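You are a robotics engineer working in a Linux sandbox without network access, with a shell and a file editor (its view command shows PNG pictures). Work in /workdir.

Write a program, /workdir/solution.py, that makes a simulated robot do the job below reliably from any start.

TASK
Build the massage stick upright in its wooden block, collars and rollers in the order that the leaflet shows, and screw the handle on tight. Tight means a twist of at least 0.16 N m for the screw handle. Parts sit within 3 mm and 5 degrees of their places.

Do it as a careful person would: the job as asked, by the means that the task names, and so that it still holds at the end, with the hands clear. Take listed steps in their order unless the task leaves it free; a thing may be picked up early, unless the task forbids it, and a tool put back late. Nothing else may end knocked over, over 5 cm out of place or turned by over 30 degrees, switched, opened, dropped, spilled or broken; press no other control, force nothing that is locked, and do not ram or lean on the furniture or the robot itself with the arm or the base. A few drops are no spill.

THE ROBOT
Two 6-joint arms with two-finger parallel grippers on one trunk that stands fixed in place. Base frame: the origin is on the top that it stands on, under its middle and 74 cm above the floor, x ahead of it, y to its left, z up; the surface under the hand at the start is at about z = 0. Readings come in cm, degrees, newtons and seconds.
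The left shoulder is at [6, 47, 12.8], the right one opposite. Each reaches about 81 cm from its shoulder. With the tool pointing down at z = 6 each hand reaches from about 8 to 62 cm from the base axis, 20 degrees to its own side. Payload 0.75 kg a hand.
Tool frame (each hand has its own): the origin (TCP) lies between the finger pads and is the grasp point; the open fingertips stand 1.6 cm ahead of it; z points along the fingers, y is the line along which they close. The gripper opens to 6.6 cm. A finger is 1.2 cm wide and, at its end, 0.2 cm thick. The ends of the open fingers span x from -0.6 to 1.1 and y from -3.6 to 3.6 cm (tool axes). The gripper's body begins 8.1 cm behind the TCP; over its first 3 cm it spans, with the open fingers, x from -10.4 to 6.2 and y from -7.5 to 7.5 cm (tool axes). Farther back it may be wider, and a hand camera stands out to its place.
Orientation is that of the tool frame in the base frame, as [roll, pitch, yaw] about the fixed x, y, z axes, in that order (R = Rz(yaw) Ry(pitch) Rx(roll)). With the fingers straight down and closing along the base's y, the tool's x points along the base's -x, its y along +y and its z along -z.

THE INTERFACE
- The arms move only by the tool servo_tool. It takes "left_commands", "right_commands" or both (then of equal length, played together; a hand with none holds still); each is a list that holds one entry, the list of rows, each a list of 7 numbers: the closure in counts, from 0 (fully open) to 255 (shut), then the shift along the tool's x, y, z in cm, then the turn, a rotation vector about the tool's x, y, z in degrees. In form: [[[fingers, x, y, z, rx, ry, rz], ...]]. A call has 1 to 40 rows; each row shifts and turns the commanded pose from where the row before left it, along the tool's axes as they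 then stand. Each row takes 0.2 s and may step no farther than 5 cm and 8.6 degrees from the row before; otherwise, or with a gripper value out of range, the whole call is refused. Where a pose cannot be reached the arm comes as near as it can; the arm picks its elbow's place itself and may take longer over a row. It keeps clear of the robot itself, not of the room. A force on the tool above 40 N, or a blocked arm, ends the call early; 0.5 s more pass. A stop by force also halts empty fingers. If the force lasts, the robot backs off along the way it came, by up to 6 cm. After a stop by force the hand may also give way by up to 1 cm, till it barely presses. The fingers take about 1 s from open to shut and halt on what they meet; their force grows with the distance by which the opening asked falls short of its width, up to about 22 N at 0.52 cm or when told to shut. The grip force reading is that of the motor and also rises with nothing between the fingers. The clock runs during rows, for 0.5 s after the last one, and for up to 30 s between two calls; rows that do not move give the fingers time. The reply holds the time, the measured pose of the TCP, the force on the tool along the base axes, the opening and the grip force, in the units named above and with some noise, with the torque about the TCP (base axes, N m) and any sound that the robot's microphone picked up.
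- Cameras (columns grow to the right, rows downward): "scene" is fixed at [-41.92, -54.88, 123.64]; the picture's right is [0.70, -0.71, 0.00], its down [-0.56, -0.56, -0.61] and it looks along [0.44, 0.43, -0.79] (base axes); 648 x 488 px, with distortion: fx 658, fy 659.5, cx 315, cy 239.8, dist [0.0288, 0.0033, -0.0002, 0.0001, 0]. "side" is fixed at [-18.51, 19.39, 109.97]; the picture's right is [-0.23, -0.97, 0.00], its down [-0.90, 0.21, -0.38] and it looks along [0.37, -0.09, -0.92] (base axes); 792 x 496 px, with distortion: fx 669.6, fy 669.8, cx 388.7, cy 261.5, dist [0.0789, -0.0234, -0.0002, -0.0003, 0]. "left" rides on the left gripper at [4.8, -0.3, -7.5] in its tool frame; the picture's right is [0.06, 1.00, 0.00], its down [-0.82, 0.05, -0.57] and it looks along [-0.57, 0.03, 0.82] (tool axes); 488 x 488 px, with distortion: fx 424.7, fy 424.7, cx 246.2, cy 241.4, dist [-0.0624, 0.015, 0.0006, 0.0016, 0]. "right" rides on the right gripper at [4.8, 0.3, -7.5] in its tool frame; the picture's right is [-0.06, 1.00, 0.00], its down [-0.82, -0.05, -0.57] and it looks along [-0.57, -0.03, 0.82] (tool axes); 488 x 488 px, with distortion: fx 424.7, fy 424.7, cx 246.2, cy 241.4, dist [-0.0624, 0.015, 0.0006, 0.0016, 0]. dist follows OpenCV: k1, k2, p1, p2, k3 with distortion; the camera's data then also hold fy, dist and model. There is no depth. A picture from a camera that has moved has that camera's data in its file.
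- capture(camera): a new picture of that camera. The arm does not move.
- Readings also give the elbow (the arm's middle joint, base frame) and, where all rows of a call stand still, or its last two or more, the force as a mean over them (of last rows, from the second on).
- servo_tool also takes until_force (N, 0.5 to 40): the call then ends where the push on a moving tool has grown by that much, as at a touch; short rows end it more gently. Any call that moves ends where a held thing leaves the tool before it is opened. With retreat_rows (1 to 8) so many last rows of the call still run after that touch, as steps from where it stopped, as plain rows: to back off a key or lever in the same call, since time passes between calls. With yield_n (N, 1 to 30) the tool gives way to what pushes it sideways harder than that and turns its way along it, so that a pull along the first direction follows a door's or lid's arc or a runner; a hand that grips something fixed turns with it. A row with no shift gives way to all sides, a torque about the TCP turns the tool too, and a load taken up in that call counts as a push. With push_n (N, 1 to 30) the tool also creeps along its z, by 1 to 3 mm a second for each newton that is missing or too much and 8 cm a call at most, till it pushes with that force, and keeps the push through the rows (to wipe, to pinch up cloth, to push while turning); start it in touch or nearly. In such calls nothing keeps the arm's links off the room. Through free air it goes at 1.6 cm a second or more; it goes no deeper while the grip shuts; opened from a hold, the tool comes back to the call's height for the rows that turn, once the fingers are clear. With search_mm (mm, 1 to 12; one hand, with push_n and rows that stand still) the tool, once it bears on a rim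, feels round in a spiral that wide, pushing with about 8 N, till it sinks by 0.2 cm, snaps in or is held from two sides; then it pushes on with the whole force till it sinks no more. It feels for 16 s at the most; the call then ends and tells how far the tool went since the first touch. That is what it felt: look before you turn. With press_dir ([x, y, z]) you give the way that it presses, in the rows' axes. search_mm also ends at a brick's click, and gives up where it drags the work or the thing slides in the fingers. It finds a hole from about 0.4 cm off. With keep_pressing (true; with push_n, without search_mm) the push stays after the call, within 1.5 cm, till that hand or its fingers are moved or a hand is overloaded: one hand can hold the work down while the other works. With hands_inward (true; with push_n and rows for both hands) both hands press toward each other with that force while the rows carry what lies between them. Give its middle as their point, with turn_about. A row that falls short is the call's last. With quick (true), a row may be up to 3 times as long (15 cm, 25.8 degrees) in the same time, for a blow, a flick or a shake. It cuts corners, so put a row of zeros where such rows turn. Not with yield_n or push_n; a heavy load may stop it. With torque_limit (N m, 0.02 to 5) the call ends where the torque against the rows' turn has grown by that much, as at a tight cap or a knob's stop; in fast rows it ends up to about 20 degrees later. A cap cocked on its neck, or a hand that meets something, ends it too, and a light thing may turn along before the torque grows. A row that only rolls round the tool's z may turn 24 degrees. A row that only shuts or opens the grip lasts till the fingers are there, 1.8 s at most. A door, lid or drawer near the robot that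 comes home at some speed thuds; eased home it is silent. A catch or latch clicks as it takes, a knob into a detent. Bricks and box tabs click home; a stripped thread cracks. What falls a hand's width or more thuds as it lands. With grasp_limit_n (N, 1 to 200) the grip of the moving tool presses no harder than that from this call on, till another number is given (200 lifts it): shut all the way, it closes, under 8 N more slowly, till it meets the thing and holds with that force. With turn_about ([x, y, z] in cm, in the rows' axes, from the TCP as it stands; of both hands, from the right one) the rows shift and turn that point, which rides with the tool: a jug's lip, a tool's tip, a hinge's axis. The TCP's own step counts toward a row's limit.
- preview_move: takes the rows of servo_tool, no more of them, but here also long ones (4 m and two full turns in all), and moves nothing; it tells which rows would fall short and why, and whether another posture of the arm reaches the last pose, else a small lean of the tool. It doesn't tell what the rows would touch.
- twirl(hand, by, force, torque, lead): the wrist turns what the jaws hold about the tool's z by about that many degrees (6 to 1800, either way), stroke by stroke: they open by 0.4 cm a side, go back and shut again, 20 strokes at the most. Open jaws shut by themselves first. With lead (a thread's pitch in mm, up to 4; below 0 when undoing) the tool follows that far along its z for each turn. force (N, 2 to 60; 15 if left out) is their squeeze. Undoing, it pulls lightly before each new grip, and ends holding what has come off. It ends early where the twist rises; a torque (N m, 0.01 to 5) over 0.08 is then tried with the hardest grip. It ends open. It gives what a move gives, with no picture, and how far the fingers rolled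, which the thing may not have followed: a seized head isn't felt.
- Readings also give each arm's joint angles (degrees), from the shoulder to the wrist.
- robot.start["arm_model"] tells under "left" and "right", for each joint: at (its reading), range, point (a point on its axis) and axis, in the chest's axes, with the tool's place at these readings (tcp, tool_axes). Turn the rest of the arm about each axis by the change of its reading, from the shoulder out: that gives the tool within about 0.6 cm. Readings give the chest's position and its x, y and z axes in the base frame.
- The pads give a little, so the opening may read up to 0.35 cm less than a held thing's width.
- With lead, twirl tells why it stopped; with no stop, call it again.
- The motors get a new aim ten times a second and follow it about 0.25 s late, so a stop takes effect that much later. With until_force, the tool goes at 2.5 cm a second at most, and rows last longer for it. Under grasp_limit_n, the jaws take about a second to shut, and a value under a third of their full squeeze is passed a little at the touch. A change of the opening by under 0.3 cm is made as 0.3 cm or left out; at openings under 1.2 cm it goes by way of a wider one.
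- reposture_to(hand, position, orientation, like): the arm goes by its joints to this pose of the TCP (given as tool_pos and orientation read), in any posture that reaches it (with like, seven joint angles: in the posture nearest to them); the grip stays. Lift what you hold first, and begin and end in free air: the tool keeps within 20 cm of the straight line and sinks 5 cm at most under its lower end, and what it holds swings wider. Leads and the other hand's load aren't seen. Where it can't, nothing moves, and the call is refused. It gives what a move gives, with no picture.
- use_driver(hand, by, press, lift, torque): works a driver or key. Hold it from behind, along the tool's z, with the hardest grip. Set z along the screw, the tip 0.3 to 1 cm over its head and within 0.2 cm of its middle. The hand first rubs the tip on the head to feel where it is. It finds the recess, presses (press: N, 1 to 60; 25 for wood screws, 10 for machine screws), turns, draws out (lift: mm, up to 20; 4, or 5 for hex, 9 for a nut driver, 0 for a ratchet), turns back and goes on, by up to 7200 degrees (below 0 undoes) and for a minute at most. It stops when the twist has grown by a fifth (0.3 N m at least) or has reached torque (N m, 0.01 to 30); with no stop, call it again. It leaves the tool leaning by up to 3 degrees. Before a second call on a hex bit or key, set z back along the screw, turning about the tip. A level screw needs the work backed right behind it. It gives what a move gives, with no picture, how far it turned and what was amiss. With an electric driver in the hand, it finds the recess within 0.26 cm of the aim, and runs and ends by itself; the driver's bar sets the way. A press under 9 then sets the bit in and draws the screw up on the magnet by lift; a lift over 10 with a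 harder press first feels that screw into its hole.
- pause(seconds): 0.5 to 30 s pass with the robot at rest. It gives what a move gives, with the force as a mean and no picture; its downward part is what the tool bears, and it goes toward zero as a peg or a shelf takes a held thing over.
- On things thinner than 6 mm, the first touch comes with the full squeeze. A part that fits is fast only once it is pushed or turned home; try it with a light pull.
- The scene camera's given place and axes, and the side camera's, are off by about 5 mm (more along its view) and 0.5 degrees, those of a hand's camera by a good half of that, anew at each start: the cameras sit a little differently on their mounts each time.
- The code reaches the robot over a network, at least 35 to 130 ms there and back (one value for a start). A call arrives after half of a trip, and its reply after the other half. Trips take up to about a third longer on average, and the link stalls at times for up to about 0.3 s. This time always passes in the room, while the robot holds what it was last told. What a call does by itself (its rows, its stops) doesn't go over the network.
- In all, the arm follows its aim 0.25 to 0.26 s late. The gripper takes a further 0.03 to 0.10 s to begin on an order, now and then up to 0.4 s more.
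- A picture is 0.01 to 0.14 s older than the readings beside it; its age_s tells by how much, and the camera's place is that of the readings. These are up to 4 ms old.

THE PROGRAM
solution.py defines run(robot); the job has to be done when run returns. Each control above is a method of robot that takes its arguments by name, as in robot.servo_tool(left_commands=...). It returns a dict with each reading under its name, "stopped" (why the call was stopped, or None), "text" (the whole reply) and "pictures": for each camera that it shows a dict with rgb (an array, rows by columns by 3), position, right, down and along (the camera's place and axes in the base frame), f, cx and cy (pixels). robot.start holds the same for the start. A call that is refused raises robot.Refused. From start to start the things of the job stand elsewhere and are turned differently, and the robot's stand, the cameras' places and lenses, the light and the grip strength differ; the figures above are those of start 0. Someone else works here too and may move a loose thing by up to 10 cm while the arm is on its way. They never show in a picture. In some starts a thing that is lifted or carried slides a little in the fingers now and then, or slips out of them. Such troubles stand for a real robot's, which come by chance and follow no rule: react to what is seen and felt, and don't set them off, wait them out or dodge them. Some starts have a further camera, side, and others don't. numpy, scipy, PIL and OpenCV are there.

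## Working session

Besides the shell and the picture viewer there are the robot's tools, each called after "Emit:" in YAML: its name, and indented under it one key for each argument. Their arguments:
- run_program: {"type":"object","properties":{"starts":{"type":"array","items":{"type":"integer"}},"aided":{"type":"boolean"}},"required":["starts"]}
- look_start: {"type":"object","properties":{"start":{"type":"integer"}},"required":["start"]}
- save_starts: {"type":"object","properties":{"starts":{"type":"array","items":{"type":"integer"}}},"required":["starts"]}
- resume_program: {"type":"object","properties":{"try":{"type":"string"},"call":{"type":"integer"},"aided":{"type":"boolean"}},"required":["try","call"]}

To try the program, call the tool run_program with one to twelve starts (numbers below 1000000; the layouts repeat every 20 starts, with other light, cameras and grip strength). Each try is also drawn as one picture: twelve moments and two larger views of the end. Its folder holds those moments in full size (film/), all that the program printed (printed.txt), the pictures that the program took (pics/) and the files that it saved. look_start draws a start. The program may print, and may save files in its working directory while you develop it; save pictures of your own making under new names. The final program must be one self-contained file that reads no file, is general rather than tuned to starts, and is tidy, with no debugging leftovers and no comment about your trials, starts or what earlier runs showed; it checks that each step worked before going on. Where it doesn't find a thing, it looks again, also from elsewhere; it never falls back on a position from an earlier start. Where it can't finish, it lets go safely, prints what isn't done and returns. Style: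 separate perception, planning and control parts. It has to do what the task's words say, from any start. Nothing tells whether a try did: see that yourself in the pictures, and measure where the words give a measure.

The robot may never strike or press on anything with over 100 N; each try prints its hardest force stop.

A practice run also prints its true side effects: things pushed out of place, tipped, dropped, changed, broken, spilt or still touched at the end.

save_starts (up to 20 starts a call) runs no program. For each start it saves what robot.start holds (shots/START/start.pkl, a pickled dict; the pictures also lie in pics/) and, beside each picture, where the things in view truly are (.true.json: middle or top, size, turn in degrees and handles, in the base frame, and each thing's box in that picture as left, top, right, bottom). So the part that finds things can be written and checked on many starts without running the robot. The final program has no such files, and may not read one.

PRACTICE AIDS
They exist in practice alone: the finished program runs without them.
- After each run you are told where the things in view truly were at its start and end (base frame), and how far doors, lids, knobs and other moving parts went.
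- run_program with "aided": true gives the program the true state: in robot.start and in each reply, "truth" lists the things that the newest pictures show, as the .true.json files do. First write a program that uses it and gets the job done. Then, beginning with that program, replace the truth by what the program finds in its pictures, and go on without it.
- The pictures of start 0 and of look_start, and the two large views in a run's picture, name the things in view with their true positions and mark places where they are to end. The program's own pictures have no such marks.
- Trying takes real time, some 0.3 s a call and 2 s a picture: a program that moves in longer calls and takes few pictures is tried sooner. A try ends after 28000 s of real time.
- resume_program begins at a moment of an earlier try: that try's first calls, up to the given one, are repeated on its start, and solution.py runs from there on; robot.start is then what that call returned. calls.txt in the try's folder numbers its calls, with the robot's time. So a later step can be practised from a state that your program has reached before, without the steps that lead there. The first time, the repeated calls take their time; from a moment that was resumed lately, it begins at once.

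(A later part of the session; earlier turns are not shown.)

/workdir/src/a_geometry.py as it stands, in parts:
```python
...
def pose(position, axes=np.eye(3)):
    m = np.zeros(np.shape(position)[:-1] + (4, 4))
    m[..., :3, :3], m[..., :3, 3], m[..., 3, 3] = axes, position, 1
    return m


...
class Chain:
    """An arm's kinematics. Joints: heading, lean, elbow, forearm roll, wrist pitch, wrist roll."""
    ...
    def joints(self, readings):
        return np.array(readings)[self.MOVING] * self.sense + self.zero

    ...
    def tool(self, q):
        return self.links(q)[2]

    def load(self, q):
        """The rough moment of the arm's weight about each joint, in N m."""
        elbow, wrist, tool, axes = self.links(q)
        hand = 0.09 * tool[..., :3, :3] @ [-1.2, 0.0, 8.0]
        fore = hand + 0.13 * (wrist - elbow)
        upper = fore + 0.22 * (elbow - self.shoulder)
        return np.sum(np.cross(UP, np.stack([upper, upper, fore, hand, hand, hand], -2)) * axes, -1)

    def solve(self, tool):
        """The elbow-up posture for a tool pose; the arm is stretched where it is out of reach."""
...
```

```bash
cd /workdir && cat src/p0.py && cat lib.py && cat kin.py
```

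```text
import cv2
import numpy as np
from scipy.optimize import least_squares
from scipy.spatial.transform import Rotation

UP = np.array([0.0, 0.0, 1.0])


def unit(v):
    v = np.asarray(v, float)
    return v / np.linalg.norm(v, axis=-1, keepdims=True)


def basis(axis):
    """A rotation whose third column is the given axis."""
    z = unit(axis)
    x = unit(np.cross([0.0, 1.0, 0.0] if abs(z[2]) > 0.7 else UP, z))
    return np.column_stack([x, np.cross(z, x), z])


def circle(count):
    a = np.arange(count) * 2 * np.pi / count
    return np.column_stack([np.cos(a), np.sin(a)])


def lathe(profile, count=72):
    """Points on the circles (height, radius) of a body of revolution."""
    return np.vstack([np.column_stack([r * circle(count), np.full(count, z)]) for z, r in profile])


PROFILE = {
    "collar": [(-0.45, 1.5), (0.45, 1.5)],
    "smooth": [(-1.2, 1.8), (-1.1, 1.95), (-0.85, 2.05), (0.85, 2.05), (1.1, 1.95), (1.2, 1.8)],
    "ribbed": [(-1.2, 1.8), (-0.9, 2.04), (0.9, 2.04), (1.2, 1.8)],
    "knobbly": [(-1.2, 1.75), (-0.6, 2.02), (0.6, 2.02), (1.2, 1.75)],
}


class View:
    def __init__(self, picture):
        self.rgb = picture["rgb"]
        self.pos = np.array(picture["position"], float)
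        self.axes = Rotation.from_matrix(np.column_stack([picture[k] for k in ("right", "down", "along")])).as_matrix()
        self.focal = np.array([picture["f"], picture.get("fy", picture["f"])])
        self.middle = np.array([picture["cx"], picture["cy"]])
        self.dist = np.array(picture.get("dist", np.zeros(5)), float)
        smooth = cv2.GaussianBlur(self.rgb.astype(np.float32), (0, 0), 0.8) + 4
        logs = np.log(smooth)
        red, blue, light = logs[..., 0] - logs[..., 1], logs[..., 2] - logs[..., 1], logs[..., 1]
        wood = (red > 0.2) & (red < 0.5) & (blue < -0.28) & (blue > -0.75)
        self.wood = [np.median(c[wood]) for c in (red, blue, light)] if wood.sum() > 500 else [0.33, -0.45, 4.45]
        red, blue, self.light = red - self.wood[0], blue - self.wood[1], light - self.wood[2]
        self.red, self.blue = red, blue
        tint = smooth / np.exp(self.wood[2] + np.array([self.wood[0], 0, self.wood[1]])).astype(np.float32)
        self.grey = tint[..., 1]
        self.cool = 0.5 * (tint[..., 1] + tint[..., 2]) - tint[..., 0]
        self.orange = 1.6 * red - 1.8 * blue
        self.teal = -1.4 * red - blue
        self.plain = 1.6 * blue - 1.2 * red

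    def project(self, points):
        local = (np.asarray(points, float) - self.pos) @ self.axes
        depth = np.maximum(local[..., 2], 0.1)
        x, y = local[..., 0] / depth, local[..., 1] / depth
        k1, k2, p1, p2, k3 = self.dist
        r = np.minimum(x * x + y * y, 2.0)
        gain = 1 + r * (k1 + r * (k2 + r * k3))
        bent = [x * gain + 2 * p1 * x * y + p2 * (r + 2 * x * x), y * gain + p1 * (r + 2 * y * y) + 2 * p2 * x * y]
        return np.stack(bent, -1) * self.focal + self.middle

    def rays(self, pixels):
        flat = (np.asarray(pixels, float) - self.middle) / self.focal
        ideal = cv2.undistortPoints(flat.reshape(-1, 1, 2), np.eye(3), self.dist).reshape(flat.shape)
        return unit(np.concatenate([ideal, np.ones_like(ideal[..., :1])], -1)) @ self.axes.T

    def on_level(self, pixels, height):
        rays = self.rays(pixels)
        return self.pos + rays * (height - self.pos[2]) / np.minimum(rays[..., 2:], -1e-3)

    def mask(self, kind):
        plain = (self.plain > 0.6) & (self.teal < 0.3)
        if kind == "knobbly":
            return self.orange > 0.55
        if kind == "ribbed":
            return self.teal > 0.35
        if kind == "collar":
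            return plain & (self.light > 0.42)
        if kind == "smooth":
            return plain & (self.light > -0.35) & (self.light < 0.45)
        return (self.plain > 0.3) & (self.teal < 0.3) & (self.light < -0.42)


def sample(image, pixels):
    grid = np.asarray(pixels, np.float32).reshape(-1, np.shape(pixels)[-2], 2)
    values = cv2.remap(image.astype(np.float32), grid, None, cv2.INTER_LINEAR, borderValue=(np.nan,) * 3)
    return values.reshape(np.shape(pixels)[:-1] + image.shape[2:])


def find_edges(image, starts, normals, reach):
    """Where the image falls most steeply along each normal: (offset in pixels, size of the fall)."""
    steps = np.arange(-reach - 2, reach + 2.01, 0.5)
    lines = sample(image, starts[:, None] + normals[:, None] * steps[:, None])
    fall = np.nan_to_num(lines[:, :-6] - lines[:, 6:])
    best = np.argmax(fall[:, 1:-1] * (1 - 0.3 * (steps[4:-4] / reach) ** 2), 1) + 1
    before, at, after = (fall[np.arange(len(best)), best + k] for k in (-1, 0, 1))
    shift = np.clip(0.5 * (after - before) / np.maximum(2 * at - before - after, 1e-6), -1, 1)
    return steps[3:-3][best] + 0.5 * shift, at


def fit_ring(view, kind, centre, axis=UP):
    """Fits a ring's outline. Gives its middle and the share of the outline that was found."""
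    body = lathe(PROFILE[kind]) @ basis(axis).T
    normals = circle(90)
    image = {"knobbly": view.orange, "ribbed": view.teal}.get(kind, view.plain)
    centre = np.array(centre, float)
    for share in (0.3, 0.2, 0.14, 0.14):
        pixels = view.project(centre + body)
        rim = np.argmax(normals @ pixels.T, 1)
        size = np.ptp(pixels, axis=0).max() / 2
        offset, fall = find_edges(-view.cool if kind == 'knobbly' else view.cool, pixels[rim], normals, max(2.0, round(share * size)))
        edges = pixels[rim] + normals * offset[:, None]
        good = (fall > 0.08) & (sample(view.plain, edges + 3 * normals) < 0.7) & (sample(image, edges - 3 * normals) > 0.45)
        if good.sum() < 25:
            return centre, 0.0
        slack = 0.4 + size * (0.05 if kind == "knobbly" else 0.005)
        misfit = lambda c: np.sum((view.project(c + body[rim]) - edges) * normals, 1)[good]
        centre = least_squares(misfit, centre, loss="cauchy", f_scale=slack).x
    view.dbg = getattr(view, 'dbg', []) + [(edges[good], view.project(centre + body[rim]))]
    return centre, np.sum(np.abs(misfit(centre)) < 2 * slack) / len(normals)


def find_rings(view):
    found = []
    for kind, profile in PROFILE.items():
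        half, radius = np.max(profile, 0)
        mask = cv2.morphologyEx(view.mask(kind).astype(np.uint8), cv2.MORPH_OPEN, np.ones((3, 3)))
        _, _, stats, middles = cv2.connectedComponentsWithStats(mask)
        for stat, pixel in zip(stats[1:], middles[1:]):
            guess = view.on_level(pixel, half)
            area = np.pi * (radius * view.focal[0] / ((guess - view.pos) @ view.axes[:, 2])) ** 2
            if 0.25 < stat[4] / area < 2.0 and stat[4] > 30:
                centre, quality = fit_ring(view, kind, guess)
                if quality > 0.5:
                    found.append((kind, centre, quality))
    return found


GRIP = [(0.0, 1.7), (0.1, 1.8), (0.75, 1.8), (1.2, 1.5), (9.2, 1.48), (9.4, 1.35)]


def handle_outline(view, mouth, axis):
    """Pixels and outward normals along the outline of the screw handle, whose hole is at mouth."""
    sight = view.pos - mouth
    height = sight @ axis
    toward = sight - height * axis
    away = np.linalg.norm(toward)
    toward = toward / away
    across = np.cross(axis, toward)
    points, outs = [], []
    for z, r in [(z, 1.8) for z in np.linspace(0.2, 0.65, 4)] + [(z, 1.49) for z in np.linspace(1.5, 9.0, 26)]:
        c = min(r / away, 0.99)
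        for side in (-1, 1):
            out = c * toward + side * np.sqrt(1 - c * c) * across
            points.append(mouth + z * axis + r * out)
            outs.append((out, axis))
    for z, r, sign in ((0.03, 1.76, -1), (9.35, 1.42, 1)):
        far = sign * (height - z) > 0
        for a in np.radians(np.linspace(-55, 55, 16)):
            out = (-1 if far else 1) * np.cos(a) * toward + np.sin(a) * across
            points.append(mouth + z * axis + r * out)
            outs.append((sign * axis, np.cross(axis, out)))
    points, outs = np.array(points), np.array(outs)
    pixels = view.project(points)
    normals = unit(view.project(points + 0.01 * outs[:, 1]) - pixels)[:, ::-1] * [1, -1]
    normals *= np.sign(np.sum(normals * (view.project(points + 0.01 * outs[:, 0]) - pixels), 1))[:, None]
    return pixels, normals


def fit_handle(view, mouth, axis, reaches=(0.6, 0.4, 0.25, 0.15), trust=(0.3, 10.0)):
    frame = basis(axis)
    mouth = np.array(mouth, float)
    pose = lambda x: (mouth + x[:3], unit(frame @ [x[3], x[4], 1]))
    image = -np.minimum(view.grey, 1.0) + 1.5 * np.minimum(view.cool, 0.15)
    x = np.zeros(5)
    for reach in reaches:
        pixels, normals = handle_outline(view, *pose(x))
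        scale = view.focal[0] / np.linalg.norm(mouth + 4 * axis - view.pos)
        offset, fall = find_edges(image, pixels, normals, max(2.0, round(reach * scale)))
        edges = pixels + normals * offset[:, None]
        good = (fall > 0.1) & (sample(view.light, edges - 3 * normals) < -0.3)
        if good.sum() < 20:
            return (*pose(x), 0.0)
        slack = 0.4 + 0.03 * scale
        misfit = lambda x: np.sum((handle_outline(view, *pose(x))[0] - edges) * normals, 1)[good]
        x = least_squares(lambda x: np.r_[misfit(x), x[:3] * trust[0], x[3:] * trust[1]], x, loss="cauchy", f_scale=slack).x
    view.dbg = getattr(view, 'dbg', []) + [(edges[good], handle_outline(view, *pose(x))[0])]
    return (*pose(x), np.sum(np.abs(misfit(x)) < 1.5 * slack) / len(good))


def find_handles(view):
    mask = cv2.morphologyEx(view.mask("handle").astype(np.uint8), cv2.MORPH_OPEN, np.ones((3, 3)))
    count, labels, stats, _ = cv2.connectedComponentsWithStats(mask)
    found = []
    for k in range(1, count):
        if stats[k, 4] < 60:
            continue
        spots = view.on_level(np.argwhere(labels == k)[::1 + stats[k, 4] // 2000, ::-1], 1.7)
        spread, ways = np.linalg.eigh(np.cov(spots.T))
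        width, length = np.sqrt(12 * spread[1:])
        if 2.0 < width < 5.5 and 6.5 < length < 13.5:
            fits = [fit_handle(view, spots.mean(0) - 4.6 * way, way) for way in (ways[:, 2], -ways[:, 2])]
            found.append(max(fits, key=lambda fit: fit[2]))
    return found
import json,pickle,cv2,numpy as np
def load(s):
    st=pickle.load(open(f'shots/{s}/start.pkl','rb'))
    d={}
    for c in st['pictures']:
        for t in json.load(open(f'shots/{s}/pics/000_{c}.true.json'))['things']:
            d.setdefault((t['name'],tuple(t.get('centre',t.get('top',[])))),t)
    return st,list(d.values())
def proj(p,X):
    X=np.asarray(X,float); d=X-np.array(p['position'])
    z=d@np.array(p['along']); x=d@np.array(p['right'])/z; y=d@np.array(p['down'])/z
    k1,k2,p1,p2,k3=p.get('dist',[0]*5); r=x*x+y*y; g=1+k1*r+k2*r*r+k3*r**3
    xd=x*g+2*p1*x*y+p2*(r+2*x*x); yd=y*g+p1*(r+2*y*y)+2*p2*x*y
    return np.stack([p['f']*xd+p['cx'],p.get('fy',p['f'])*yd+p['cy']],-1)
def tile(ims,n):
    h=max(i.shape[0] for i in ims); w=max(i.shape[1] for i in ims)
    r=(len(ims)+n-1)//n; o=np.zeros((r*h,n*w,3),np.uint8)
    for k,i in enumerate(ims): o[k//n*h:k//n*h+i.shape[0],k%n*w:k%n*w+i.shape[1]]=i
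    return o
def dbg(v,z=1):
    im=cv2.resize(v.rgb[:,:,::-1].copy(),None,fx=z,fy=z,interpolation=cv2.INTER_CUBIC)
    for e,m in getattr(v,'dbg',[]):
        for p in m: cv2.circle(im,tuple(np.round((p+.5)*z-.5).astype(int)),1,(0,255,0),-1)
        for p in e: cv2.circle(im,tuple(np.round((p+.5)*z-.5).astype(int)),1,(0,0,255),-1)
    return im
import numpy as np
from scipy.spatial.transform import Rotation as Rot
def Rz(a):
    c,s=np.cos(np.radians(a)),np.sin(np.radians(a)); return np.array([[c,-s,0],[s,c,0],[0,0,1.]])
def Ry(a):
    c,s=np.cos(np.radians(a)),np.sin(np.radians(a)); return np.array([[c,0,s],[0,1.,0],[-s,0,c]])
SG={'left':-1,'right':1}
def fk(h,q):
    s=SG[h]; q=list(q)
    if len(q)==7: del q[2]
    sh=np.array([6,-47*s,12.8]); A=Rz(s*q[0])
    e=sh+A@Ry(q[1])@[5.955,0,30]; F=A@Ry(q[1]+q[2]); w=e+30*F[:,2]
    R=F@Rz(s*q[3])@Ry(q[4])@Rz(s*q[5]); return w+20*R[:,2],R
def ik(h,p,R):
    s=SG[h]; sh=np.array([6,-47*s,12.8]); w=np.array(p)-20*R[:,2]-sh
    a=np.degrees(np.arctan2(w[1],w[0])); r=np.hypot(w[0],w[1]); d=np.linalg.norm(w)
    L1=np.hypot(5.955,30); off=np.degrees(np.arctan2(5.955,30))
    c=(d*d-L1*L1-900)/(60*L1)
    if abs(c)>1: return None
    b=np.arccos(c); u=np.degrees(np.arctan2(r,w[2])-np.arctan2(30*np.sin(b),L1+30*np.cos(b)))
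    q2=u-off; q4=np.degrees(b)+off
    M=(Rz(a)@Ry(q2+q4)).T@R
    return np.array([s*a,q2,q4,s*np.degrees(np.arctan2(M[1,2],M[0,2])),np.degrees(np.arccos(M[2,2])),s*np.degrees(np.arctan2(M[2,1],-M[2,0]))])
```

```bash
cd /workdir && cat base.py && cat tmp/t2.py && cat tmp/t3.py && cat show.py zoom.py
```

```text
import pickle,os,time,cv2
def frame(psi,th):
    c,s=np.cos(np.radians(th)),np.sin(np.radians(th))
    return Rz(psi)@np.array([[c,0,s],[0,-1,0],[s,0,-c]])
LOG=[]
class Arm:
    def __init__(s,robot,h):
        s.r=robot; s.h=h; s.take(robot.start); s.cp,s.cR=s.p.copy(),s.R.copy(); s.g=0
    def take(s,o):
        h=s.h; s.o=o; s.p=np.array(o[h+'_tool_pos']); s.R=Rot.from_euler('xyz',o[h+'_orientation'],True).as_matrix()
        s.q=np.delete(o[h+'_joint angles'],2)
    def send(s,poses,tag='',**kw):
        rows=[]; p,R=s.cp,s.cR
        for p1,R1 in poses:
            rows.append([s.g]+[float(v) for v in R.T@(p1-p)]+[float(v) for v in Rot.from_matrix(R.T@R1).as_rotvec(degrees=True)]); p,R=p1,R1
        for i in range(0,len(rows),40):
            o=s.r.servo_tool(**{s.h+'_commands':[rows[i:i+40]]},**kw); s.take(o)
            if o['stopped']: print('STOP',o['stopped']); break
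        s.cp,s.cR=p,R
        if tag: print(f"{tag} t={o['time_s']} cmd",p.round(2),'err',(s.p-p).round(2),Rot.from_matrix(s.R@R.T).as_rotvec(degrees=True).round(1),'F',o[s.h+'_force'],o[s.h+'_wrist_torque'],'w',o[s.h+'_grip_width'],o.get('sound',''))
        if o['stopped']: s.cp,s.cR=s.p.copy(),s.R.copy()
        return o
    def line(s,p,R=None,step=2.,rot=6.,hold=0,**kw):
        p=np.array(p,float); R=s.cR if R is None else R
        rv=Rot.from_matrix(R@s.cR.T).as_rotvec(); n=max(1,int(np.ceil(max(np.linalg.norm(p-s.cp)/step,np.degrees(np.linalg.norm(rv))/rot))))
        return s.send([(s.cp+(p-s.cp)*k/n,Rot.from_rotvec(rv*k/n).as_matrix()@s.cR) for k in range(1,n+1)]+[(p,R)]*hold,**kw)
    def joint(s,p,R,**kw):
        q0=ik(s.h,s.cp,s.cR); q1=ik(s.h,p,R)
        for n in range(2,200):
            P=[fk(s.h,q0+(q1-q0)*k/n) for k in range(n+1)]
            if all(np.linalg.norm(a[0]-b[0])<3 and Rot.from_matrix(a[1].T@b[1]).magnitude()<np.radians(8) for a,b in zip(P,P[1:])): break
        return s.send(P[1:],**kw)
    def look(s,name,cam=None):
        o=s.r.capture(camera=cam or s.h); pickle.dump(o,open(name+'.pkl','wb')); return o
def rays(p,uv):
    K=np.array([[p['f'],0,p['cx']],[0,p['fy'],p['cy']],[0,0,1]])
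    n=cv2.undistortPoints(np.asarray(uv,float).reshape(-1,1,2),K,np.array(p['dist'])).reshape(-1,2)
    d=n[:,:1]*p['right']+n[:,1:]*p['down']+p['along']; return d/np.linalg.norm(d,axis=1,keepdims=True)
def grey_disc(p,r):
    im=p['rgb'].astype(float); m=((im[...,2]>.8*im[...,0])&(im[...,1]>70)).astype(np.uint8)
    c=max(cv2.findContours(m,cv2.RETR_EXTERNAL,cv2.CHAIN_APPROX_NONE)[0],key=cv2.contourArea)[:,0]
    d=rays(p,c); n=np.linalg.lstsq(d,np.ones(len(d)),rcond=None)[0]; ca=1/np.linalg.norm(n)
    return p['position']+n*ca*r/np.tan(np.arccos(ca)+.5/425)
def settle(A,p,n=3):
    for k in range(n): A.line(A.cp+np.array(p)-A.p,tag='')
def tr(o,names): print([(t['name'],t['centre'],t['yaw'],t['tilt']) for t in o['truth'] if any(n in t['name'] for n in names)])

def see(A,name): return View(A.look(name)['pictures'][A.h])
def pick(A,kind,xy,psi,th=30):
    A.line([xy[0],xy[1],12],frame(psi,th))
    for k in range(2):
        c=min((c for kk,c,q in find_rings(see(A,f'p{k}')) if kk==kind),key=lambda c:np.linalg.norm(c[:2]-xy)); print('ring',c.round(2))
        settle(A,c+[0,0,4],1)
    g=c+[0,0,.3]-A.R[:,2]*.6
    settle(A,g+[0,0,1.5],2); settle(A,g,1); A.look('p2')
    A.g=255; A.line(A.cp,hold=2,tag='shut'); A.look('p3')
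def saveq(*As): pickle.dump({A.h:(A.cp,A.cR,A.g,A.o) for A in As},open('cmd.pkl','wb'))
def loadq(robot,run):
    import glob
    out=[]
    for h,(p,R,g,o) in pickle.load(open(glob.glob(f'/workdir/runs/{run}_*')[0]+'/cmd.pkl','rb')).items():
        A=Arm.__new__(Arm); A.r=robot; A.h=h; A.take(o); A.cp,A.cR,A.g=p,R,g; out.append(A)
    return out
def tget(o,n): return [t for t in o['truth'] if n in t['name']][0]
def st(A,name='l'):
    o=A.look(name); print('   ',[(t['name'][:5],t['centre'],t['yaw'],t['tilt']) for t in o['truth'] if any(n in t['name'] for n in ['screw','rod'])]); return tget(o,'screw')
def rv(v): return Rot.from_rotvec(v,degrees=True).as_matrix()
import sys,os; sys.path.insert(0,'.')
from lib import *; from kin import *
exec(open('src/p0.py').read())
if not os.path.exists('tmp/obs.pkl'):
  D={}
  for s in [1,6,12,18]:
    st,T=load(s)
    for h,q,p,R,o in pickle.load(open(f'runs/011_start{s}/survey.pkl','rb')):
        v=View(o['pictures'][h]); obs=[]
        for kind,c,ql in find_rings(v):
            t=min((t for t in T if kind in t['name']),key=lambda t:np.linalg.norm(c-t['centre']))
            if ql>.8 and np.linalg.norm(c-t['centre'])<6: obs.append((kind,c,np.array(t['centre'])))
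        D.setdefault((s,h),[]).append((q,p,R,v.pos,obs))
  pickle.dump(D,open('tmp/obs.pkl','wb'))
D=pickle.load(open('tmp/obs.pkl','rb'))
KS=list(PROFILE)
def resid(view,p1,R1,sc):
    q,p,R,cam,obs=view; r=[]
    for k,c,t in obs:
        a=R.T@(c-cam); b=R1.T@(t-p1)-R.T@(cam-p); n=np.linalg.norm(b)
        r+=list((unit(a)-unit(b))*n/.07)+[(np.linalg.norm(a)/n-1-sc[KS.index(k)])/.012]
    return r
rv=lambda v:Rot.from_rotvec(v,degrees=True).as_matrix()
def model(name,h,view,x):
    q,p,R=view[:3]
    if name=='tool': return p+R@x[3:6]+x[9:12], rv(x[6:9])@R@rv(x[:3])
    if name=='base': return p+x[3:6], rv(x[:3])@R
    if name=='toolonly': return p+R@x[3:6], R@rv(x[:3])
    p0,R0=fk(h,q); p1,R1=fk(h,q+x[:6])
    if name=='joint': return p+p1-p0,R1@R0.T@R
    if name=='j+t': return p+p1-p0+R@x[9:12],R1@R0.T@R@rv(x[6:9])
if __name__=='__main__':
  for (s,h),V in D.items():
    if s in(1,) :
      for view in V:
        if len(view[4])>=3:
            f=least_squares(lambda x:resid(view,view[1]+x[3:],rv(x[:3])@view[2],[-.01,.005,-.005,-.01])+list(x[3:]/1),np.zeros(6)); print('  ',view[0].round(0),len(view[4]),'base',f.x.round(1),'tool',(view[2].T@f.x[:3]).round(1))
    for name in ['base','toolonly','tool','joint','j+t']:
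        f=least_squares(lambda x:sum((resid(v,*model(name,h,v,x),x[12:]) for v in V),[])+list(x[:12]/3),np.zeros(16)); print(s,h,name,round(np.sqrt(np.mean(f.fun**2)),2),f.x[:12].round(1) if name in('j+t','tool') else '',f.x[12:].round(3) if name=='j+t' else '')
import sys,os; sys.path.insert(0,'.')
from lib import *
exec(open('src/p0.py').read())
exec(open('src/a_geometry.py').read())
P=[(22,28,36,130,30),(20,14,36,120,30),(8,24,36,130,30),(14,6,36,110,30),(14,14,36,170,30),(14,20,36,230,20),(14,20,36,180,20),(14,26,34,120,45),(10,24,24,120,30),(10,22,18,160,30),(10,22,18,120,30),(18,24,18,100,30),(4,22,18,125,30),(10,26,12,120,30),(10,26,30,120,30)]
for s in [1,6,12,18]:
    st,T=load(s); S=pickle.load(open(f'runs/011_start{s}/survey.pkl','rb'))
    for h,sg in (('left',-1),('right',1)):
        C=Chain(st['arm_model'][h],st['chest position'])
        M0=pose(st[h+'_tool_pos'],Rotation.from_euler('xyz',st[h+'_orientation'],True).as_matrix())
        qm=np.array([C.solve(pose(p,R)) for hh,q,p,R,o in S if hh==h])[1:]
        def res(x):
            D=pose(M0[:3,3]+x[:3],hand_axes(180,0))@np.linalg.inv(M0)
            qc=np.array([C.solve(D@pose([a,-sg*b,c],hand_axes(sg*d,e))) for a,b,c,d,e in P])
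            return np.r_[(qm-qc[1:]-C.load(qm)*x[3:9]+np.tanh(np.diff(qc,axis=0))*x[9:15]).ravel(),x*.05]
        f=least_squares(res,np.zeros(15)); print(s,h,f.x[:3].round(2),'droop',f.x[3:9].round(2),'fric',f.x[9:].round(2),'rms',f.fun[:84].reshape(-1,6).std(0).round(2))
for h in ('left','right'):
  out=[]
  for s in range(20):
    st,T=load(s); v=View(st['pictures'][h]); M=np.linalg.inv(pose(st[h+'_tool_pos'],Rotation.from_euler('xyz',st[h+'_orientation'],True).as_matrix()))
    n,lab=cv2.connectedComponents(cv2.morphologyEx(((v.light<-.15)&(v.plain>.45)).astype(np.uint8),cv2.MORPH_OPEN,np.ones((3,3))))
    r=[]
    for u,sg in ((10,1),(477,-1)):
        px=np.argwhere(lab==lab[290,u])[:,::-1]; px=px[(px[:,1]>100)&(px[:,1]<220)&(abs(px[:,0]-u)<150)]
        if not len(px): break
        a=px[np.argmax(px@[sg*.7,-1])]; r.append(M[:3,:3]@v.rays(a))
    else:
        c=carry(M,v.pos); d=[a/-(a@[.57,0,-.82]) for a in r]; k=6.6/(d[1][1]-d[0][1]); out.append([*(c+k*(d[0]+d[1])/2),*(k*(d[1]-d[0]))[[0,2]]])
  out=np.array(out); out=out[abs(out[:,3])<.15]; print(h,len(out),np.median(out,0).round(2),out.mean(0).round(2),out.std(0).round(2))
import sys,glob
from lib import *
d=glob.glob(f'runs/{sys.argv[1]}_*')[0]; n=int(sys.argv[2]); ims=[]
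for k in sys.argv[3:]:
    o=pickle.load(open(f'{d}/{k}.pkl','rb')); im=list(o['pictures'].values())[0]['rgb'][:,:,::-1].copy(); cv2.putText(im,k,(5,20),0,.7,(0,255,255),2); ims.append(im[:488,:488] if im.shape[1]<500 else cv2.resize(im,None,fx=488/im.shape[1],fy=488/im.shape[1]))
cv2.imwrite('tmp/a.png',tile(ims,n))
import sys,glob
from lib import *
d=glob.glob(f'runs/{sys.argv[1]}_*')[0]; n=int(sys.argv[2]); ims=[]
for k in sys.argv[3:]:
    k,x,y,r=k.split(','); x,y,r=int(x),int(y),int(r)
    o=pickle.load(open(f'{d}/{k}.pkl','rb')); im=list(o['pictures'].values())[0]['rgb'][:,:,::-1].copy()
    im=cv2.getRectSubPix(im,(2*r+1,2*r+1),(x,y)); im=cv2.resize(im,(480,480),interpolation=cv2.INTER_CUBIC)
    im=(255*(im/255.)**.7).astype(np.uint8)
    cv2.putText(im,f'{k} x{480/(2*r+1):.2f}',(5,20),0,.7,(0,255,255),2); ims.append(im)
cv2.imwrite('tmp/a.png',tile(ims,n))
```

View /workdir/start0/pics/000_scene.png

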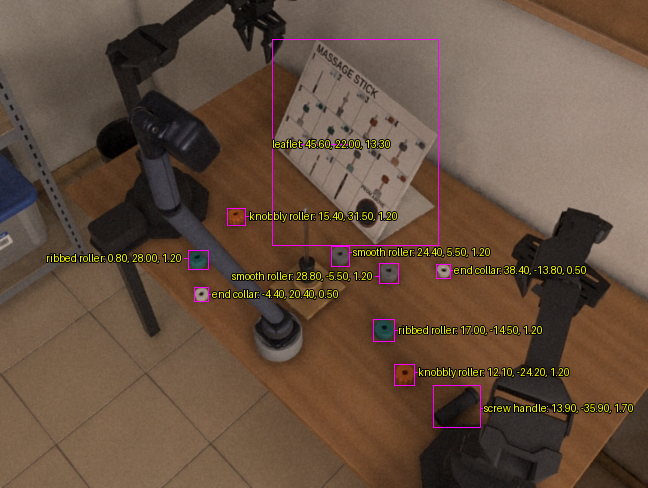

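View /workdir/start0/pics/000_side.png

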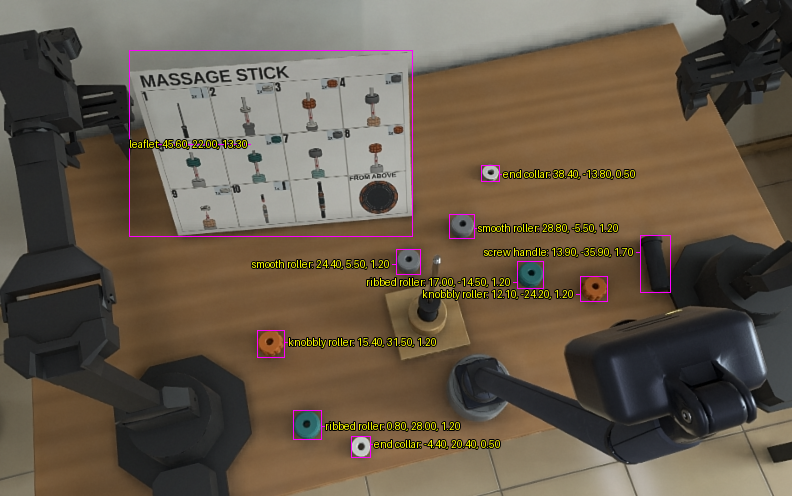

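```bash
cd /workdir && python3 -c "
from lib import *
from kin import *
exec(open('src/a_geometry.py').read())
st,T=load(0)
print(st.keys())
print(st['arm_model'])
for t in T: print(t)
for s in (0,1,6):
  st,T=load(s)
  for h in ('left','right'):
    C=Chain(st['arm_model'][h],st['chest position']); q=C.joints(st[h+'_joint angles'])
    print(h,C.shoulder,C.upper,C.fore,C.hand,C.zero,C.low,C.high); print(q,C.tool(q)[:3,3],st[h+'_tool_pos'],C.solve(C.tool(q)))
"

```

```text
dict_keys(['stopped', 'text', 'time_s', 'left_tool_pos', 'left_orientation', 'left_force', 'left_wrist_torque', 'left_grip_width', 'left_grasp_force', 'left_joint angles', 'left_elbow', 'right_tool_pos', 'right_orientation', 'right_force', 'right_wrist_torque', 'right_grip_width', 'right_grasp_force', 'right_joint angles', 'right_elbow', 'chest position', 'chest axes', 'pictures', 'arm_model'])
{'left': {'at': [0.18, -3.12, 0.0, 83.72, -0.25, 100.2, -0.23], 'range': [[-175.0, 175.0], [-104.0, 70.0], [0.0, 0.0], [2.0, 178.0], [-175.0, 175.0], [-105.0, 126.0], [-175.0, 175.0]], 'point': [[6.0, 47.0, -4.8], [6.0, 47.0, 0.0], [6.0, 47.0, 0.0], [10.31, 46.99, 30.28], [30.04, 46.92, 33.55], [39.91, 46.89, 35.19], [39.76, 46.94, 24.71]], 'axis': [[0.0, 0.0, -1.0], [0.0032, 1.0, 0.0], [0.0, 0.0, 0.0], [0.0032, 1.0, 0.0], [-0.9865, 0.0031, -0.1634], [0.0025, 1.0, 0.0042], [0.0139, -0.0043, 0.9999]], 'slides': [False, False, False, False, False, False, False], 'tcp': [39.64, 46.98, 15.21], 'tool_axes': [[-0.9999, 0.0056, 0.0131], [0.0057, 1.0, 0.0042], [-0.0131, 0.0043, -0.9999]]}, 'right': {'at': [21.35, -23.87, 0.0, 102.5, -0.05, 102.1, 21.19], 'range': [[-175.0, 175.0], [-104.0, 70.0], [0.0, 0.0], [2.0, 178.0], [-175.0, 175.0], [-105.0, 126.0], [-175.0, 175.0]], 'point': [[6.0, -47.0, -4.8], [6.0, -47.0, 0.0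], [6.0, -47.0, 0.0], [-0.23, -49.44, 29.85], [18.03, -42.3, 33.79], [27.16, -38.73, 35.76], [27.04, -38.79, 25.29]], 'axis': [[0.0, 0.0, 1.0], [-0.364, 0.9314, 0.0], [0.0, 0.0, 0.0], [-0.364, 0.9314, 0.0], [0.9131, 0.3569, 0.1972], [-0.3639, 0.9314, -0.0008], [-0.0116, -0.0054, -0.9999]], 'slides': [False, False, False, False, False, False, False], 'tcp': [26.94, -38.84, 15.79], 'tool_axes': [[-0.9999, -0.0017, 0.0108], [-0.0018, 1.0, -0.0054], [-0.0108, -0.0054, -0.9999]]}}
{'name': 'end collar', 'centre': [38.4, -13.8, 0.5], 'size': [3.0, 3.0, 1.0], 'yaw': 105.0, 'tilt': 0, 'foot_top_z': [0.0, 1.0], 'box': [436, 264, 450, 278]}
{'name': 'knobbly roller', 'centre': [15.4, 31.5, 1.2], 'size': [4.1, 4.1, 2.4], 'yaw': 176.0, 'tilt': 0, 'foot_top_z': [0.0, 2.4], 'box': [227, 208, 245, 225]}
{'name': 'smooth roller', 'centre': [28.8, -5.5, 1.2], 'size': [4.1, 4.1, 2.4], 'yaw': 106.0, 'tilt': 0, 'foot_top_z': [0.0, 2.4], 'box': [379, 263, 398, 283]}
{'name': 'ribbed roller', 'centre': [0.8, 28.0, 1.2], 'size': [4.1, 4.1, 2.4], 'yaw': 111.0, 'tilt': 0, 'foot_top_z': [0.0, 2.4], 'box': [188, 250, 208, 269]}
{'name': 'ribbed roller', 'centre': [17.0, -14.5, 1.2], 'size': [4.1, 4.1, 2.4], 'yaw': 128.0, 'tilt': 0, 'foot_top_z': [0.0, 2.4], 'box': [373, 319, 394, 341]}
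{'name': 'smooth roller', 'centre': [24.4, 5.5, 1.2], 'size': [4.1, 4.1, 2.4], 'yaw': 12.0, 'tilt': 0, 'foot_top_z': [0.0, 2.4], 'box': [331, 246, 349, 266]}
{'name': 'knobbly roller', 'centre': [12.1, -24.2, 1.2], 'size': [4.1, 4.1, 2.4], 'yaw': 117.0, 'tilt': 0, 'foot_top_z': [0.0, 2.4], 'box': [394, 364, 414, 385]}
{'name': 'end collar', 'centre': [-4.4, 20.4, 0.5], 'size': [3.0, 3.0, 1.0], 'yaw': -7.0, 'tilt': 0, 'foot_top_z': [0.0, 1.0], 'box': [194, 287, 208, 301]}
{'name': 'screw handle', 'centre': [13.9, -35.9, 1.7], 'size': [3.6, 3.6, 9.4], 'yaw': 169.0, 'tilt': 92, 'foot_top_z': [-0.3, 3.6], 'box': [433, 385, 480, 427]}
{'name': 'leaflet', 'centre': [45.6, 22.0, 13.3], 'size': [42.0, 19.3, 26.5], 'yaw': -98.0, 'tilt': 0, 'foot_top_z': [0.0, 26.5], 'box': [272, 39, 438, 245]}
left [ 6.   46.99 12.79] 30.585202304382424 30.00463464200155 19.982026924213667 [  0.         11.2209792 -11.2209792   0.          0.          0.       ] [-175.         -92.7790208   12.        -175.           6.
 -175.       ] [175.         81.2209792 166.7790208 175.        126.        175.       ]
[ -0.2         8.1209792  72.4790208   0.2       100.2         0.2      ] [39.64333931 46.94121046 27.98906875] [39.66, 46.96, 28.01] [ -0.2         8.1209792  72.4790208   0.2       100.2         0.2      ]
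right [  6.   -47.01  12.79] 30.59066851181909 29.99740488775654 19.971514714713052 [  0.          11.23616558 -11.23616558   0.           0.
   0.        ] [-175.          -92.76383442   12.         -175.            6.
 -175.        ] [175.          81.23616558 166.76383442 175.         126.
 175.        ]
[ 21.3        -12.66383442  91.26383442   0.         102.1
  21.2       ] [ 26.92130817 -38.8531228   28.59567597] [26.92, -38.84, 28.58] [ 2.13000000e+01 -1.26638344e+01  9.12638344e+01 -1.88383174e-17
  1.02100000e+02  2.12000000e+01]
left [ 6.02 46.99 12.8 ] 30.583744048105036 30.00390141298294 19.97289413179772 [  0.          11.21494792 -11.21494792   0.           0.
   0.        ] [-175.          -92.78505208   12.         -175.            6.
 -175.        ] [175.          81.21494792 166.78505208 175.         126.
 175.        ]
[-62.3         50.11494792   7.78505208   0.         123.1
 -62.        ] [28.58170719  4.01628041 28.3859879 ] [28.56, 4.05, 28.4] [-6.23000000e+01  5.01149479e+01  7.78505208e+00  9.25464693e-16
  1.23100000e+02 -6.20000000e+01]
right [  6.02 -47.01  12.8 ] 30.58555377952147 30.001328303926808 19.972115561452178 [  0.          11.22227155 -11.22227155   0.           0.
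   0.        ] [-175.          -92.77772845   12.         -175.            6.
 -175.        ] [175.          81.22227155 166.77772845 175.         126.
 175.        ]
[ 36.9          2.32227155  77.77772845   0.         100.7
  36.8       ] [ 30.42243047 -28.68813694  28.5483671 ] [30.42, -28.71, 28.54] [3.69000000e+01 2.32227155e+00 7.77777285e+01 5.72833167e-16
 1.00700000e+02 3.68000000e+01]
left [ 6.   46.99 12.79] 30.58833437766758 29.997898259711466 19.971532239665535 [  0.         11.2268293 -11.2268293   0.          0.          0.       ] [-175.         -92.7731707   12.        -175.           6.
 -175.       ] [175.         81.2268293 166.7731707 175.        126.        175.       ]
[-1.00000000e-01 -7.87317070e+00  7.97731707e+01  2.00000000e-01
  1.08800000e+02  0.00000000e+00] [30.07951278 47.01396776 32.43970765] [30.08, 47.0, 32.45] [-1.00000000e-01 -7.87317070e+00  7.97731707e+01  2.00000000e-01
  1.08800000e+02 -3.76659007e-16]
right [  6.   -47.01  12.79] 30.584554925648337 30.000796656088983 19.971544757479332 [  0.          11.22945862 -11.22945862   0.           0.
   0.        ] [-175.          -92.77054138   12.         -175.            6.
 -175.        ] [175.          81.22945862 166.77054138 175.         126.
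 175.        ]
[ 35.6         -4.97054138  75.77054138  -0.2        109.9
  35.4       ] [ 26.72186419 -32.25522084  33.15585313] [26.71, -32.24, 33.17] [ 35.6         -4.97054138  75.77054138  -0.2        109.9
  35.4       ]
```

```bash
cd /workdir && cat exp.py | head -50; cat runs/011_start6/printed.txt | head -40; head -c 1500 runs/011_start6/calls.txt; ls runs/011_start6 runs/012_start3 | head -60
```

```text
def run(robot):
    R=Arm(robot,'right')
    def pv(p,Rr):
        row=[0]+[float(v) for v in R.cR.T@(np.array(p)-R.cp)]+[float(v) for v in Rot.from_matrix(R.cR.T@Rr).as_rotvec(degrees=True)]
        o=robot.preview_move(right_commands=[[row]]); print('PV',{k:v for k,v in o.items() if k not in('truth','text')})
    pv(R.cp,R.cR); pv([90,-30,30],R.cR)
    R.cR=frame(180,0); R.cp=R.cp+[0,0,.5]
    R.joint([14,-30,15],frame(240,30),tag='a')
    pv([12.2,-36.2,2],frame(240,30)); pv([10,-40,2],frame(240,30))
    o=R.line([12,-36.5,4],tag='b'); print(o['text'][:150],'...',o['text'][-250:]); R.look('r0'); R.look('s0','scene'); R.look('d0','side')
    R.line([12,-30,15]); R.joint([1,-9,14],frame(90+25,30),tag='c')
    pv([1,-8.6,1.8],R.cR); pv([1,-6,1.8],R.cR);  pv([1,-3,12],R.cR); pv([1,-8.6,1.8],frame(180,30))
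    o=R.line([0,-2,14],tag='d',step=.5); print({k:v for k,v in o.items() if k not in('truth','text') and not k.startswith('left')}); R.look('s1','scene')
    R.line([1,-16,14],tag='e')
    R.line([20,-20,30],tag='e')
    for g in [40,80,120,160,0]: R.g=g; o=R.line(R.cp,tag=f'g{g}')
    R.joint([20,-20,30],frame(180,0),tag='e'); R.look('s2','scene')
    L=Arm(robot,'left'); L.joint([20,16,36],frame(90,-55)); L.look('l0'); R.line(R.cp,frame(270,0)); L.look('l1'); R.look('r1')
1 1.2 s servo_tool
2 2.4 s servo_tool
3 3.5 s servo_tool
4 4.7 s servo_tool
5 7.1 s servo_tool
6 7.8 s servo_tool
7 7.9 s capture
8 9.7 s servo_tool
9 10.4 s servo_tool
10 10.5 s capture
11 12.3 s servo_tool
12 13.0 s servo_tool
13 13.1 s capture
14 15.2 s servo_tool
15 15.9 s servo_tool
16 16.0 s capture
17 18.2 s servo_tool
18 18.9 s servo_tool
19 19.0 s capture
20 20.6 s servo_tool
21 21.4 s servo_tool
22 21.4 s capture
23 23.4 s servo_tool
24 24.1 s servo_tool
25 24.2 s capture
26 26.8 s servo_tool
27 27.6 s servo_tool
28 27.6 s capture
29 29.0 s servo_tool
30 29.8 s servo_tool
31 29.8 s capture
32 31.6 s servo_tool
33 32.4 s servo_tool
34 32.4 s capture
35 34.2 s servo_tool
36 35.0 s servo_tool
37 35.0 s capture
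38 36.2 s servo_tool
39 37.0 s servo_tool
40 37.0 s capture
41 38.6 s servo_tool
42 39.4 s servo_tool
43 39.5 s capture
44 40.8 s servo_tool
45 41.6 s servo_tool
46 41.6 s capture
47 43.6 s servo_tool
48 44.4 s servo_tool
49 44.5 s capture
50 47.2 s servo_tool
51 49.4 s servo_tool
52 50.2 s servo_tool
53 50.2 s capture
54 52.0 s servo_tool
55 52.8 s servo_tool
56 52.9 s capture
57 54.8 s servo_tool
58 55.6 s servo_tool
59 55.7 s capture
60 57.6 s servo_tool
61 58.4 s servo_tool
62 58.5 s capture
63 60.6 s servo_tool
64 61.4 s servo_tool
65 61.5 s capture
66 63.0 s servo_tool
67 63.8 s servo_tool
68 63.9 s capture
69 65.9 s servo_tool
70 66.6 s servo_tool
71 66.7 s capture
72 69.1 s servo_tool
73 69.8 s servo_tool
74 69.9 s capture
75 71.2 s servo_tool
76 72.0 s sruns/011_start6:
calls.txt
film
film.png
pics
printed.txt
solution.py
survey.pkl

runs/012_start3:
calls.txt
d0.pkl
film
film.png
l0.pkl
l1.pkl
pics
printed.txt
r0.pkl
r1.pkl
s0.pkl
s1.pkl
s2.pkl
solution.py
```

```bash
cd /workdir && sed -n '/^def run/,$p' runs/011_start6/solution.py; python3 -c "
from lib import *
exec(open('src/a_geometry.py').read())
np.set_printoptions(suppress=True,linewidth=150)
s=6
st,T=load(s); S=pickle.load(open(f'runs/011_start{s}/survey.pkl','rb'))
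for hh,q,p,R,o in S:
    C=Chain(st['arm_model'][hh],st['chest position'])
    print(hh,q,p,C.solve(pose(p,R)).round(1))
"
```

```text
def run(robot):
    R=Arm(robot,'right'); L=Arm(robot,'left'); out=[]
    for A in (L,R): A.line(A.cp+[-4,0 if abs(A.cp[1])>25 else 10*np.sign(A.cp[1]),36-A.cp[2]]); A.joint([22,-SG[A.h]*40,37],frame(180,0))
    for A in (L,R):
        s=SG[A.h]
        for x,y,z,psi,th in [(22,28,36,130,30),(20,14,36,120,30),(8,24,36,130,30),(14,6,36,110,30),(14,14,36,170,30),(14,20,36,230,20),(14,20,36,180,20),(14,26,34,120,45),(10,24,24,120,30),(10,22,18,160,30),(10,22,18,120,30),(18,24,18,100,30),(4,22,18,125,30),(10,26,12,120,30),(10,26,30,120,30)]:
            A.joint([x,-s*y,z],frame(s*psi,th)); A.line(A.cp)
            out.append((A.h,A.q,A.p,A.R,robot.capture(camera=A.h)))
        A.joint([22,-s*40,37],frame(180,0))
    pickle.dump(out,open('survey.pkl','wb'))
left [ 27.3 -17.3  87.5  31.4 113.5  89.2] [21.86 28.06 35.99] [-27.3  -6.1  76.2 -31.4 113.5 -89.3]
left [ 52.5  -6.1  77.   26.9  96.6 118.5] [20.   13.97 35.65] [ -52.5    5.2   65.7  -26.9   96.6 -118.6]
left [ 62.  -30.2  97.8  27.2  99.2 119.7] [ 8.15 23.78 35.74] [ -62.   -19.    86.5  -27.1   99.2 -119.9]
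left [ 70.7  -0.5  70.9  17.8  86.7 143.1] [13.92  5.92 35.47] [ -70.7   10.7   59.6  -17.7   86.8 -143.3]
left [ 60.8   4.2  64.8  31.4 118.1  84.6] [13.93 13.94 35.63] [-60.9  15.4  53.6 -31.4 118.1 -84.7]
left [ 65.4   3.8  64.7  18.6 125.6  50.7] [14.05 16.96 34.74] [-65.4  15.   53.5 -18.5 125.5 -50.7]
left [ 61.4  -7.   77.4  22.9 109.5  94.9] [13.95 17.1  34.84] [-61.4   4.2  66.1 -22.8 109.5 -95. ]
left [ 56.1 -44.6 118.   29.2  70.3 141.5] [11.28 22.75 33.09] [ -56.1  -33.4  106.8  -29.1   70.3 -141.6]
left [ 79.4 -34.5 125.4   9.8  58.8 162.9] [ 8.28 18.96 23.4 ] [ -79.4  -23.3  114.2   -9.8   58.8 -162.9]
left [ 65.3 -18.9 125.6  33.   64.4  99.1] [ 9.   16.94 17.53] [-65.4  -7.7 114.4 -33.   64.4 -99.2]
left [ 78.4 -27.7 133.   12.8  45.8 157.8] [ 8.93 16.94 17.11] [ -78.4  -16.5  121.7  -12.8   45.8 -157.9]
left [ 65.2 -36.2 138.4   8.   47.6 167.6] [15.24 22.12 17.04] [ -65.2  -25.   127.2   -8.    47.6 -167.7]
left [ 91.2 -23.8 129.8   6.6  43.8 169.1] [ 3.7  14.78 17.19] [ -91.3  -12.5  118.5   -6.6   43.9 -169.2]
left [ 82.7 -31.  147.3  12.2  34.2 160.3] [ 7.02 20.41 11.16] [ -82.7  -19.8  136.   -12.1   34.2 -160.4]
left [ 81.  -37.3 116.6   8.1  70.8 166.5] [ 7.44 20.94 28.66] [ -81.1  -26.   105.4   -8.    70.8 -166.7]
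right [ 26.6 -17.5  87.9  31.8 113.8  88.8] [ 21.86 -28.3   35.94] [ 26.7  -6.2  76.6  31.7 113.8  88.9]
right [ 52.1  -6.4  77.3  27.6  96.7 118. ] [ 19.93 -14.17  35.72] [ 52.1   4.8  66.   27.5  96.7 118.1]
right [ 61.6 -30.5  97.8  27.6  99.1 119.3] [  8.15 -23.83  35.93] [ 61.7 -19.2  86.4  27.5  99.3 119.4]
right [ 70.6  -0.8  70.3  18.   87.2 143.3] [13.87 -6.09 35.93] [ 70.7  10.5  58.9  17.9  87.3 143.4]
right [ 60.5   4.1  64.6  31.8 118.1  84.5] [ 13.98 -13.96  35.83] [ 60.6  15.3  53.3  31.8 118.1  84.6]
right [ 65.1   3.8  64.1  19.6 125.3  52.6] [ 14.04 -16.77  35.05] [ 65.1  15.1  52.8  19.5 125.4  52.6]
right [ 61.   -7.1  76.9  23.4 109.3  96.5] [ 14.01 -17.    35.11] [ 61.1   4.2  65.7  23.4 109.3  96.7]
right [ 58.7 -44.8 117.9  26.8  68.3 145.8] [ 11.14 -22.43  33.32] [ 58.7 -33.6 106.7  26.8  68.3 145.8]
right [ 80.6 -34.2 124.7   8.7  58.7 166.2] [  8.06 -18.66  23.77] [ 80.6 -23.  113.4   8.7  58.7 166.2]
right [ 66.1 -19.1 125.4  32.9  63.4 101.4] [  8.85 -16.58  17.77] [ 66.2  -7.9 114.1  32.8  63.4 101.6]
right [ 79.1 -27.5 132.3  12.   45.5 160.9] [  8.85 -16.57  17.44] [ 79.1 -16.2 121.   12.   45.5 160.9]
right [ 66.5 -36.3 137.9   6.6  47.8 171.6] [ 15.04 -21.94  17.37] [ 66.5 -25.1 126.7   6.5  47.9 171.7]
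right [ 91.8 -23.2 129.2   5.9  43.1 171.9] [  3.57 -14.31  17.35] [ 91.9 -11.9 117.9   5.8  43.2 172.1]
right [ 84.8 -30.3 146.4   9.3  33.7 166.4] [  6.66 -19.9   11.36] [ 84.8 -19.  135.1   9.3  33.8 166.6]
right [ 81.8 -36.5 115.6   7.2  70.7 169.5] [  7.42 -20.52  28.99] [ 81.8 -25.2 104.4   7.2  70.7 169.5]
```

```bash
cd /workdir && for r in 004 005 006 007 008 009 010 012; do echo $r $(ls runs/${r}_*/*.pkl | xargs -n1 basename | sed 's/.pkl//'); done
```

```text
004 cmd r0 r1 r2 r3 r4 r5 r6 s6
005 cmd p0 p1 p2 p3 r3 r4 r5 r6 s6
006 d0 d1 d2 d3 d4 d5 d6 d7 d8 s s1 s2 s3
007 cmd l0 l1 p0 p1 p2 p3 p4 p5 p6 p7 s
008 cmd l l0 l1 l2 l3 l4 m0 m1 m2 m3 r0 r1
009 cmd l0 l1 m0 m1 m10 m11 m12 m13 m2 m3 m4 m5 m6 m7 m8 m9 r1
010 cmd l0 l1 l2 r1 s
012 d0 l0 l1 r0 r1 s0 s1 s2
```

```bash
cd /workdir && python3 show.py 005 3 p1 p3 r3 r4 r5 r6 && cp tmp/a.png tmp/b.png && python3 show.py 007 3 p1 p3 p4 p6 l0 l1
```

```text
(no output)
```

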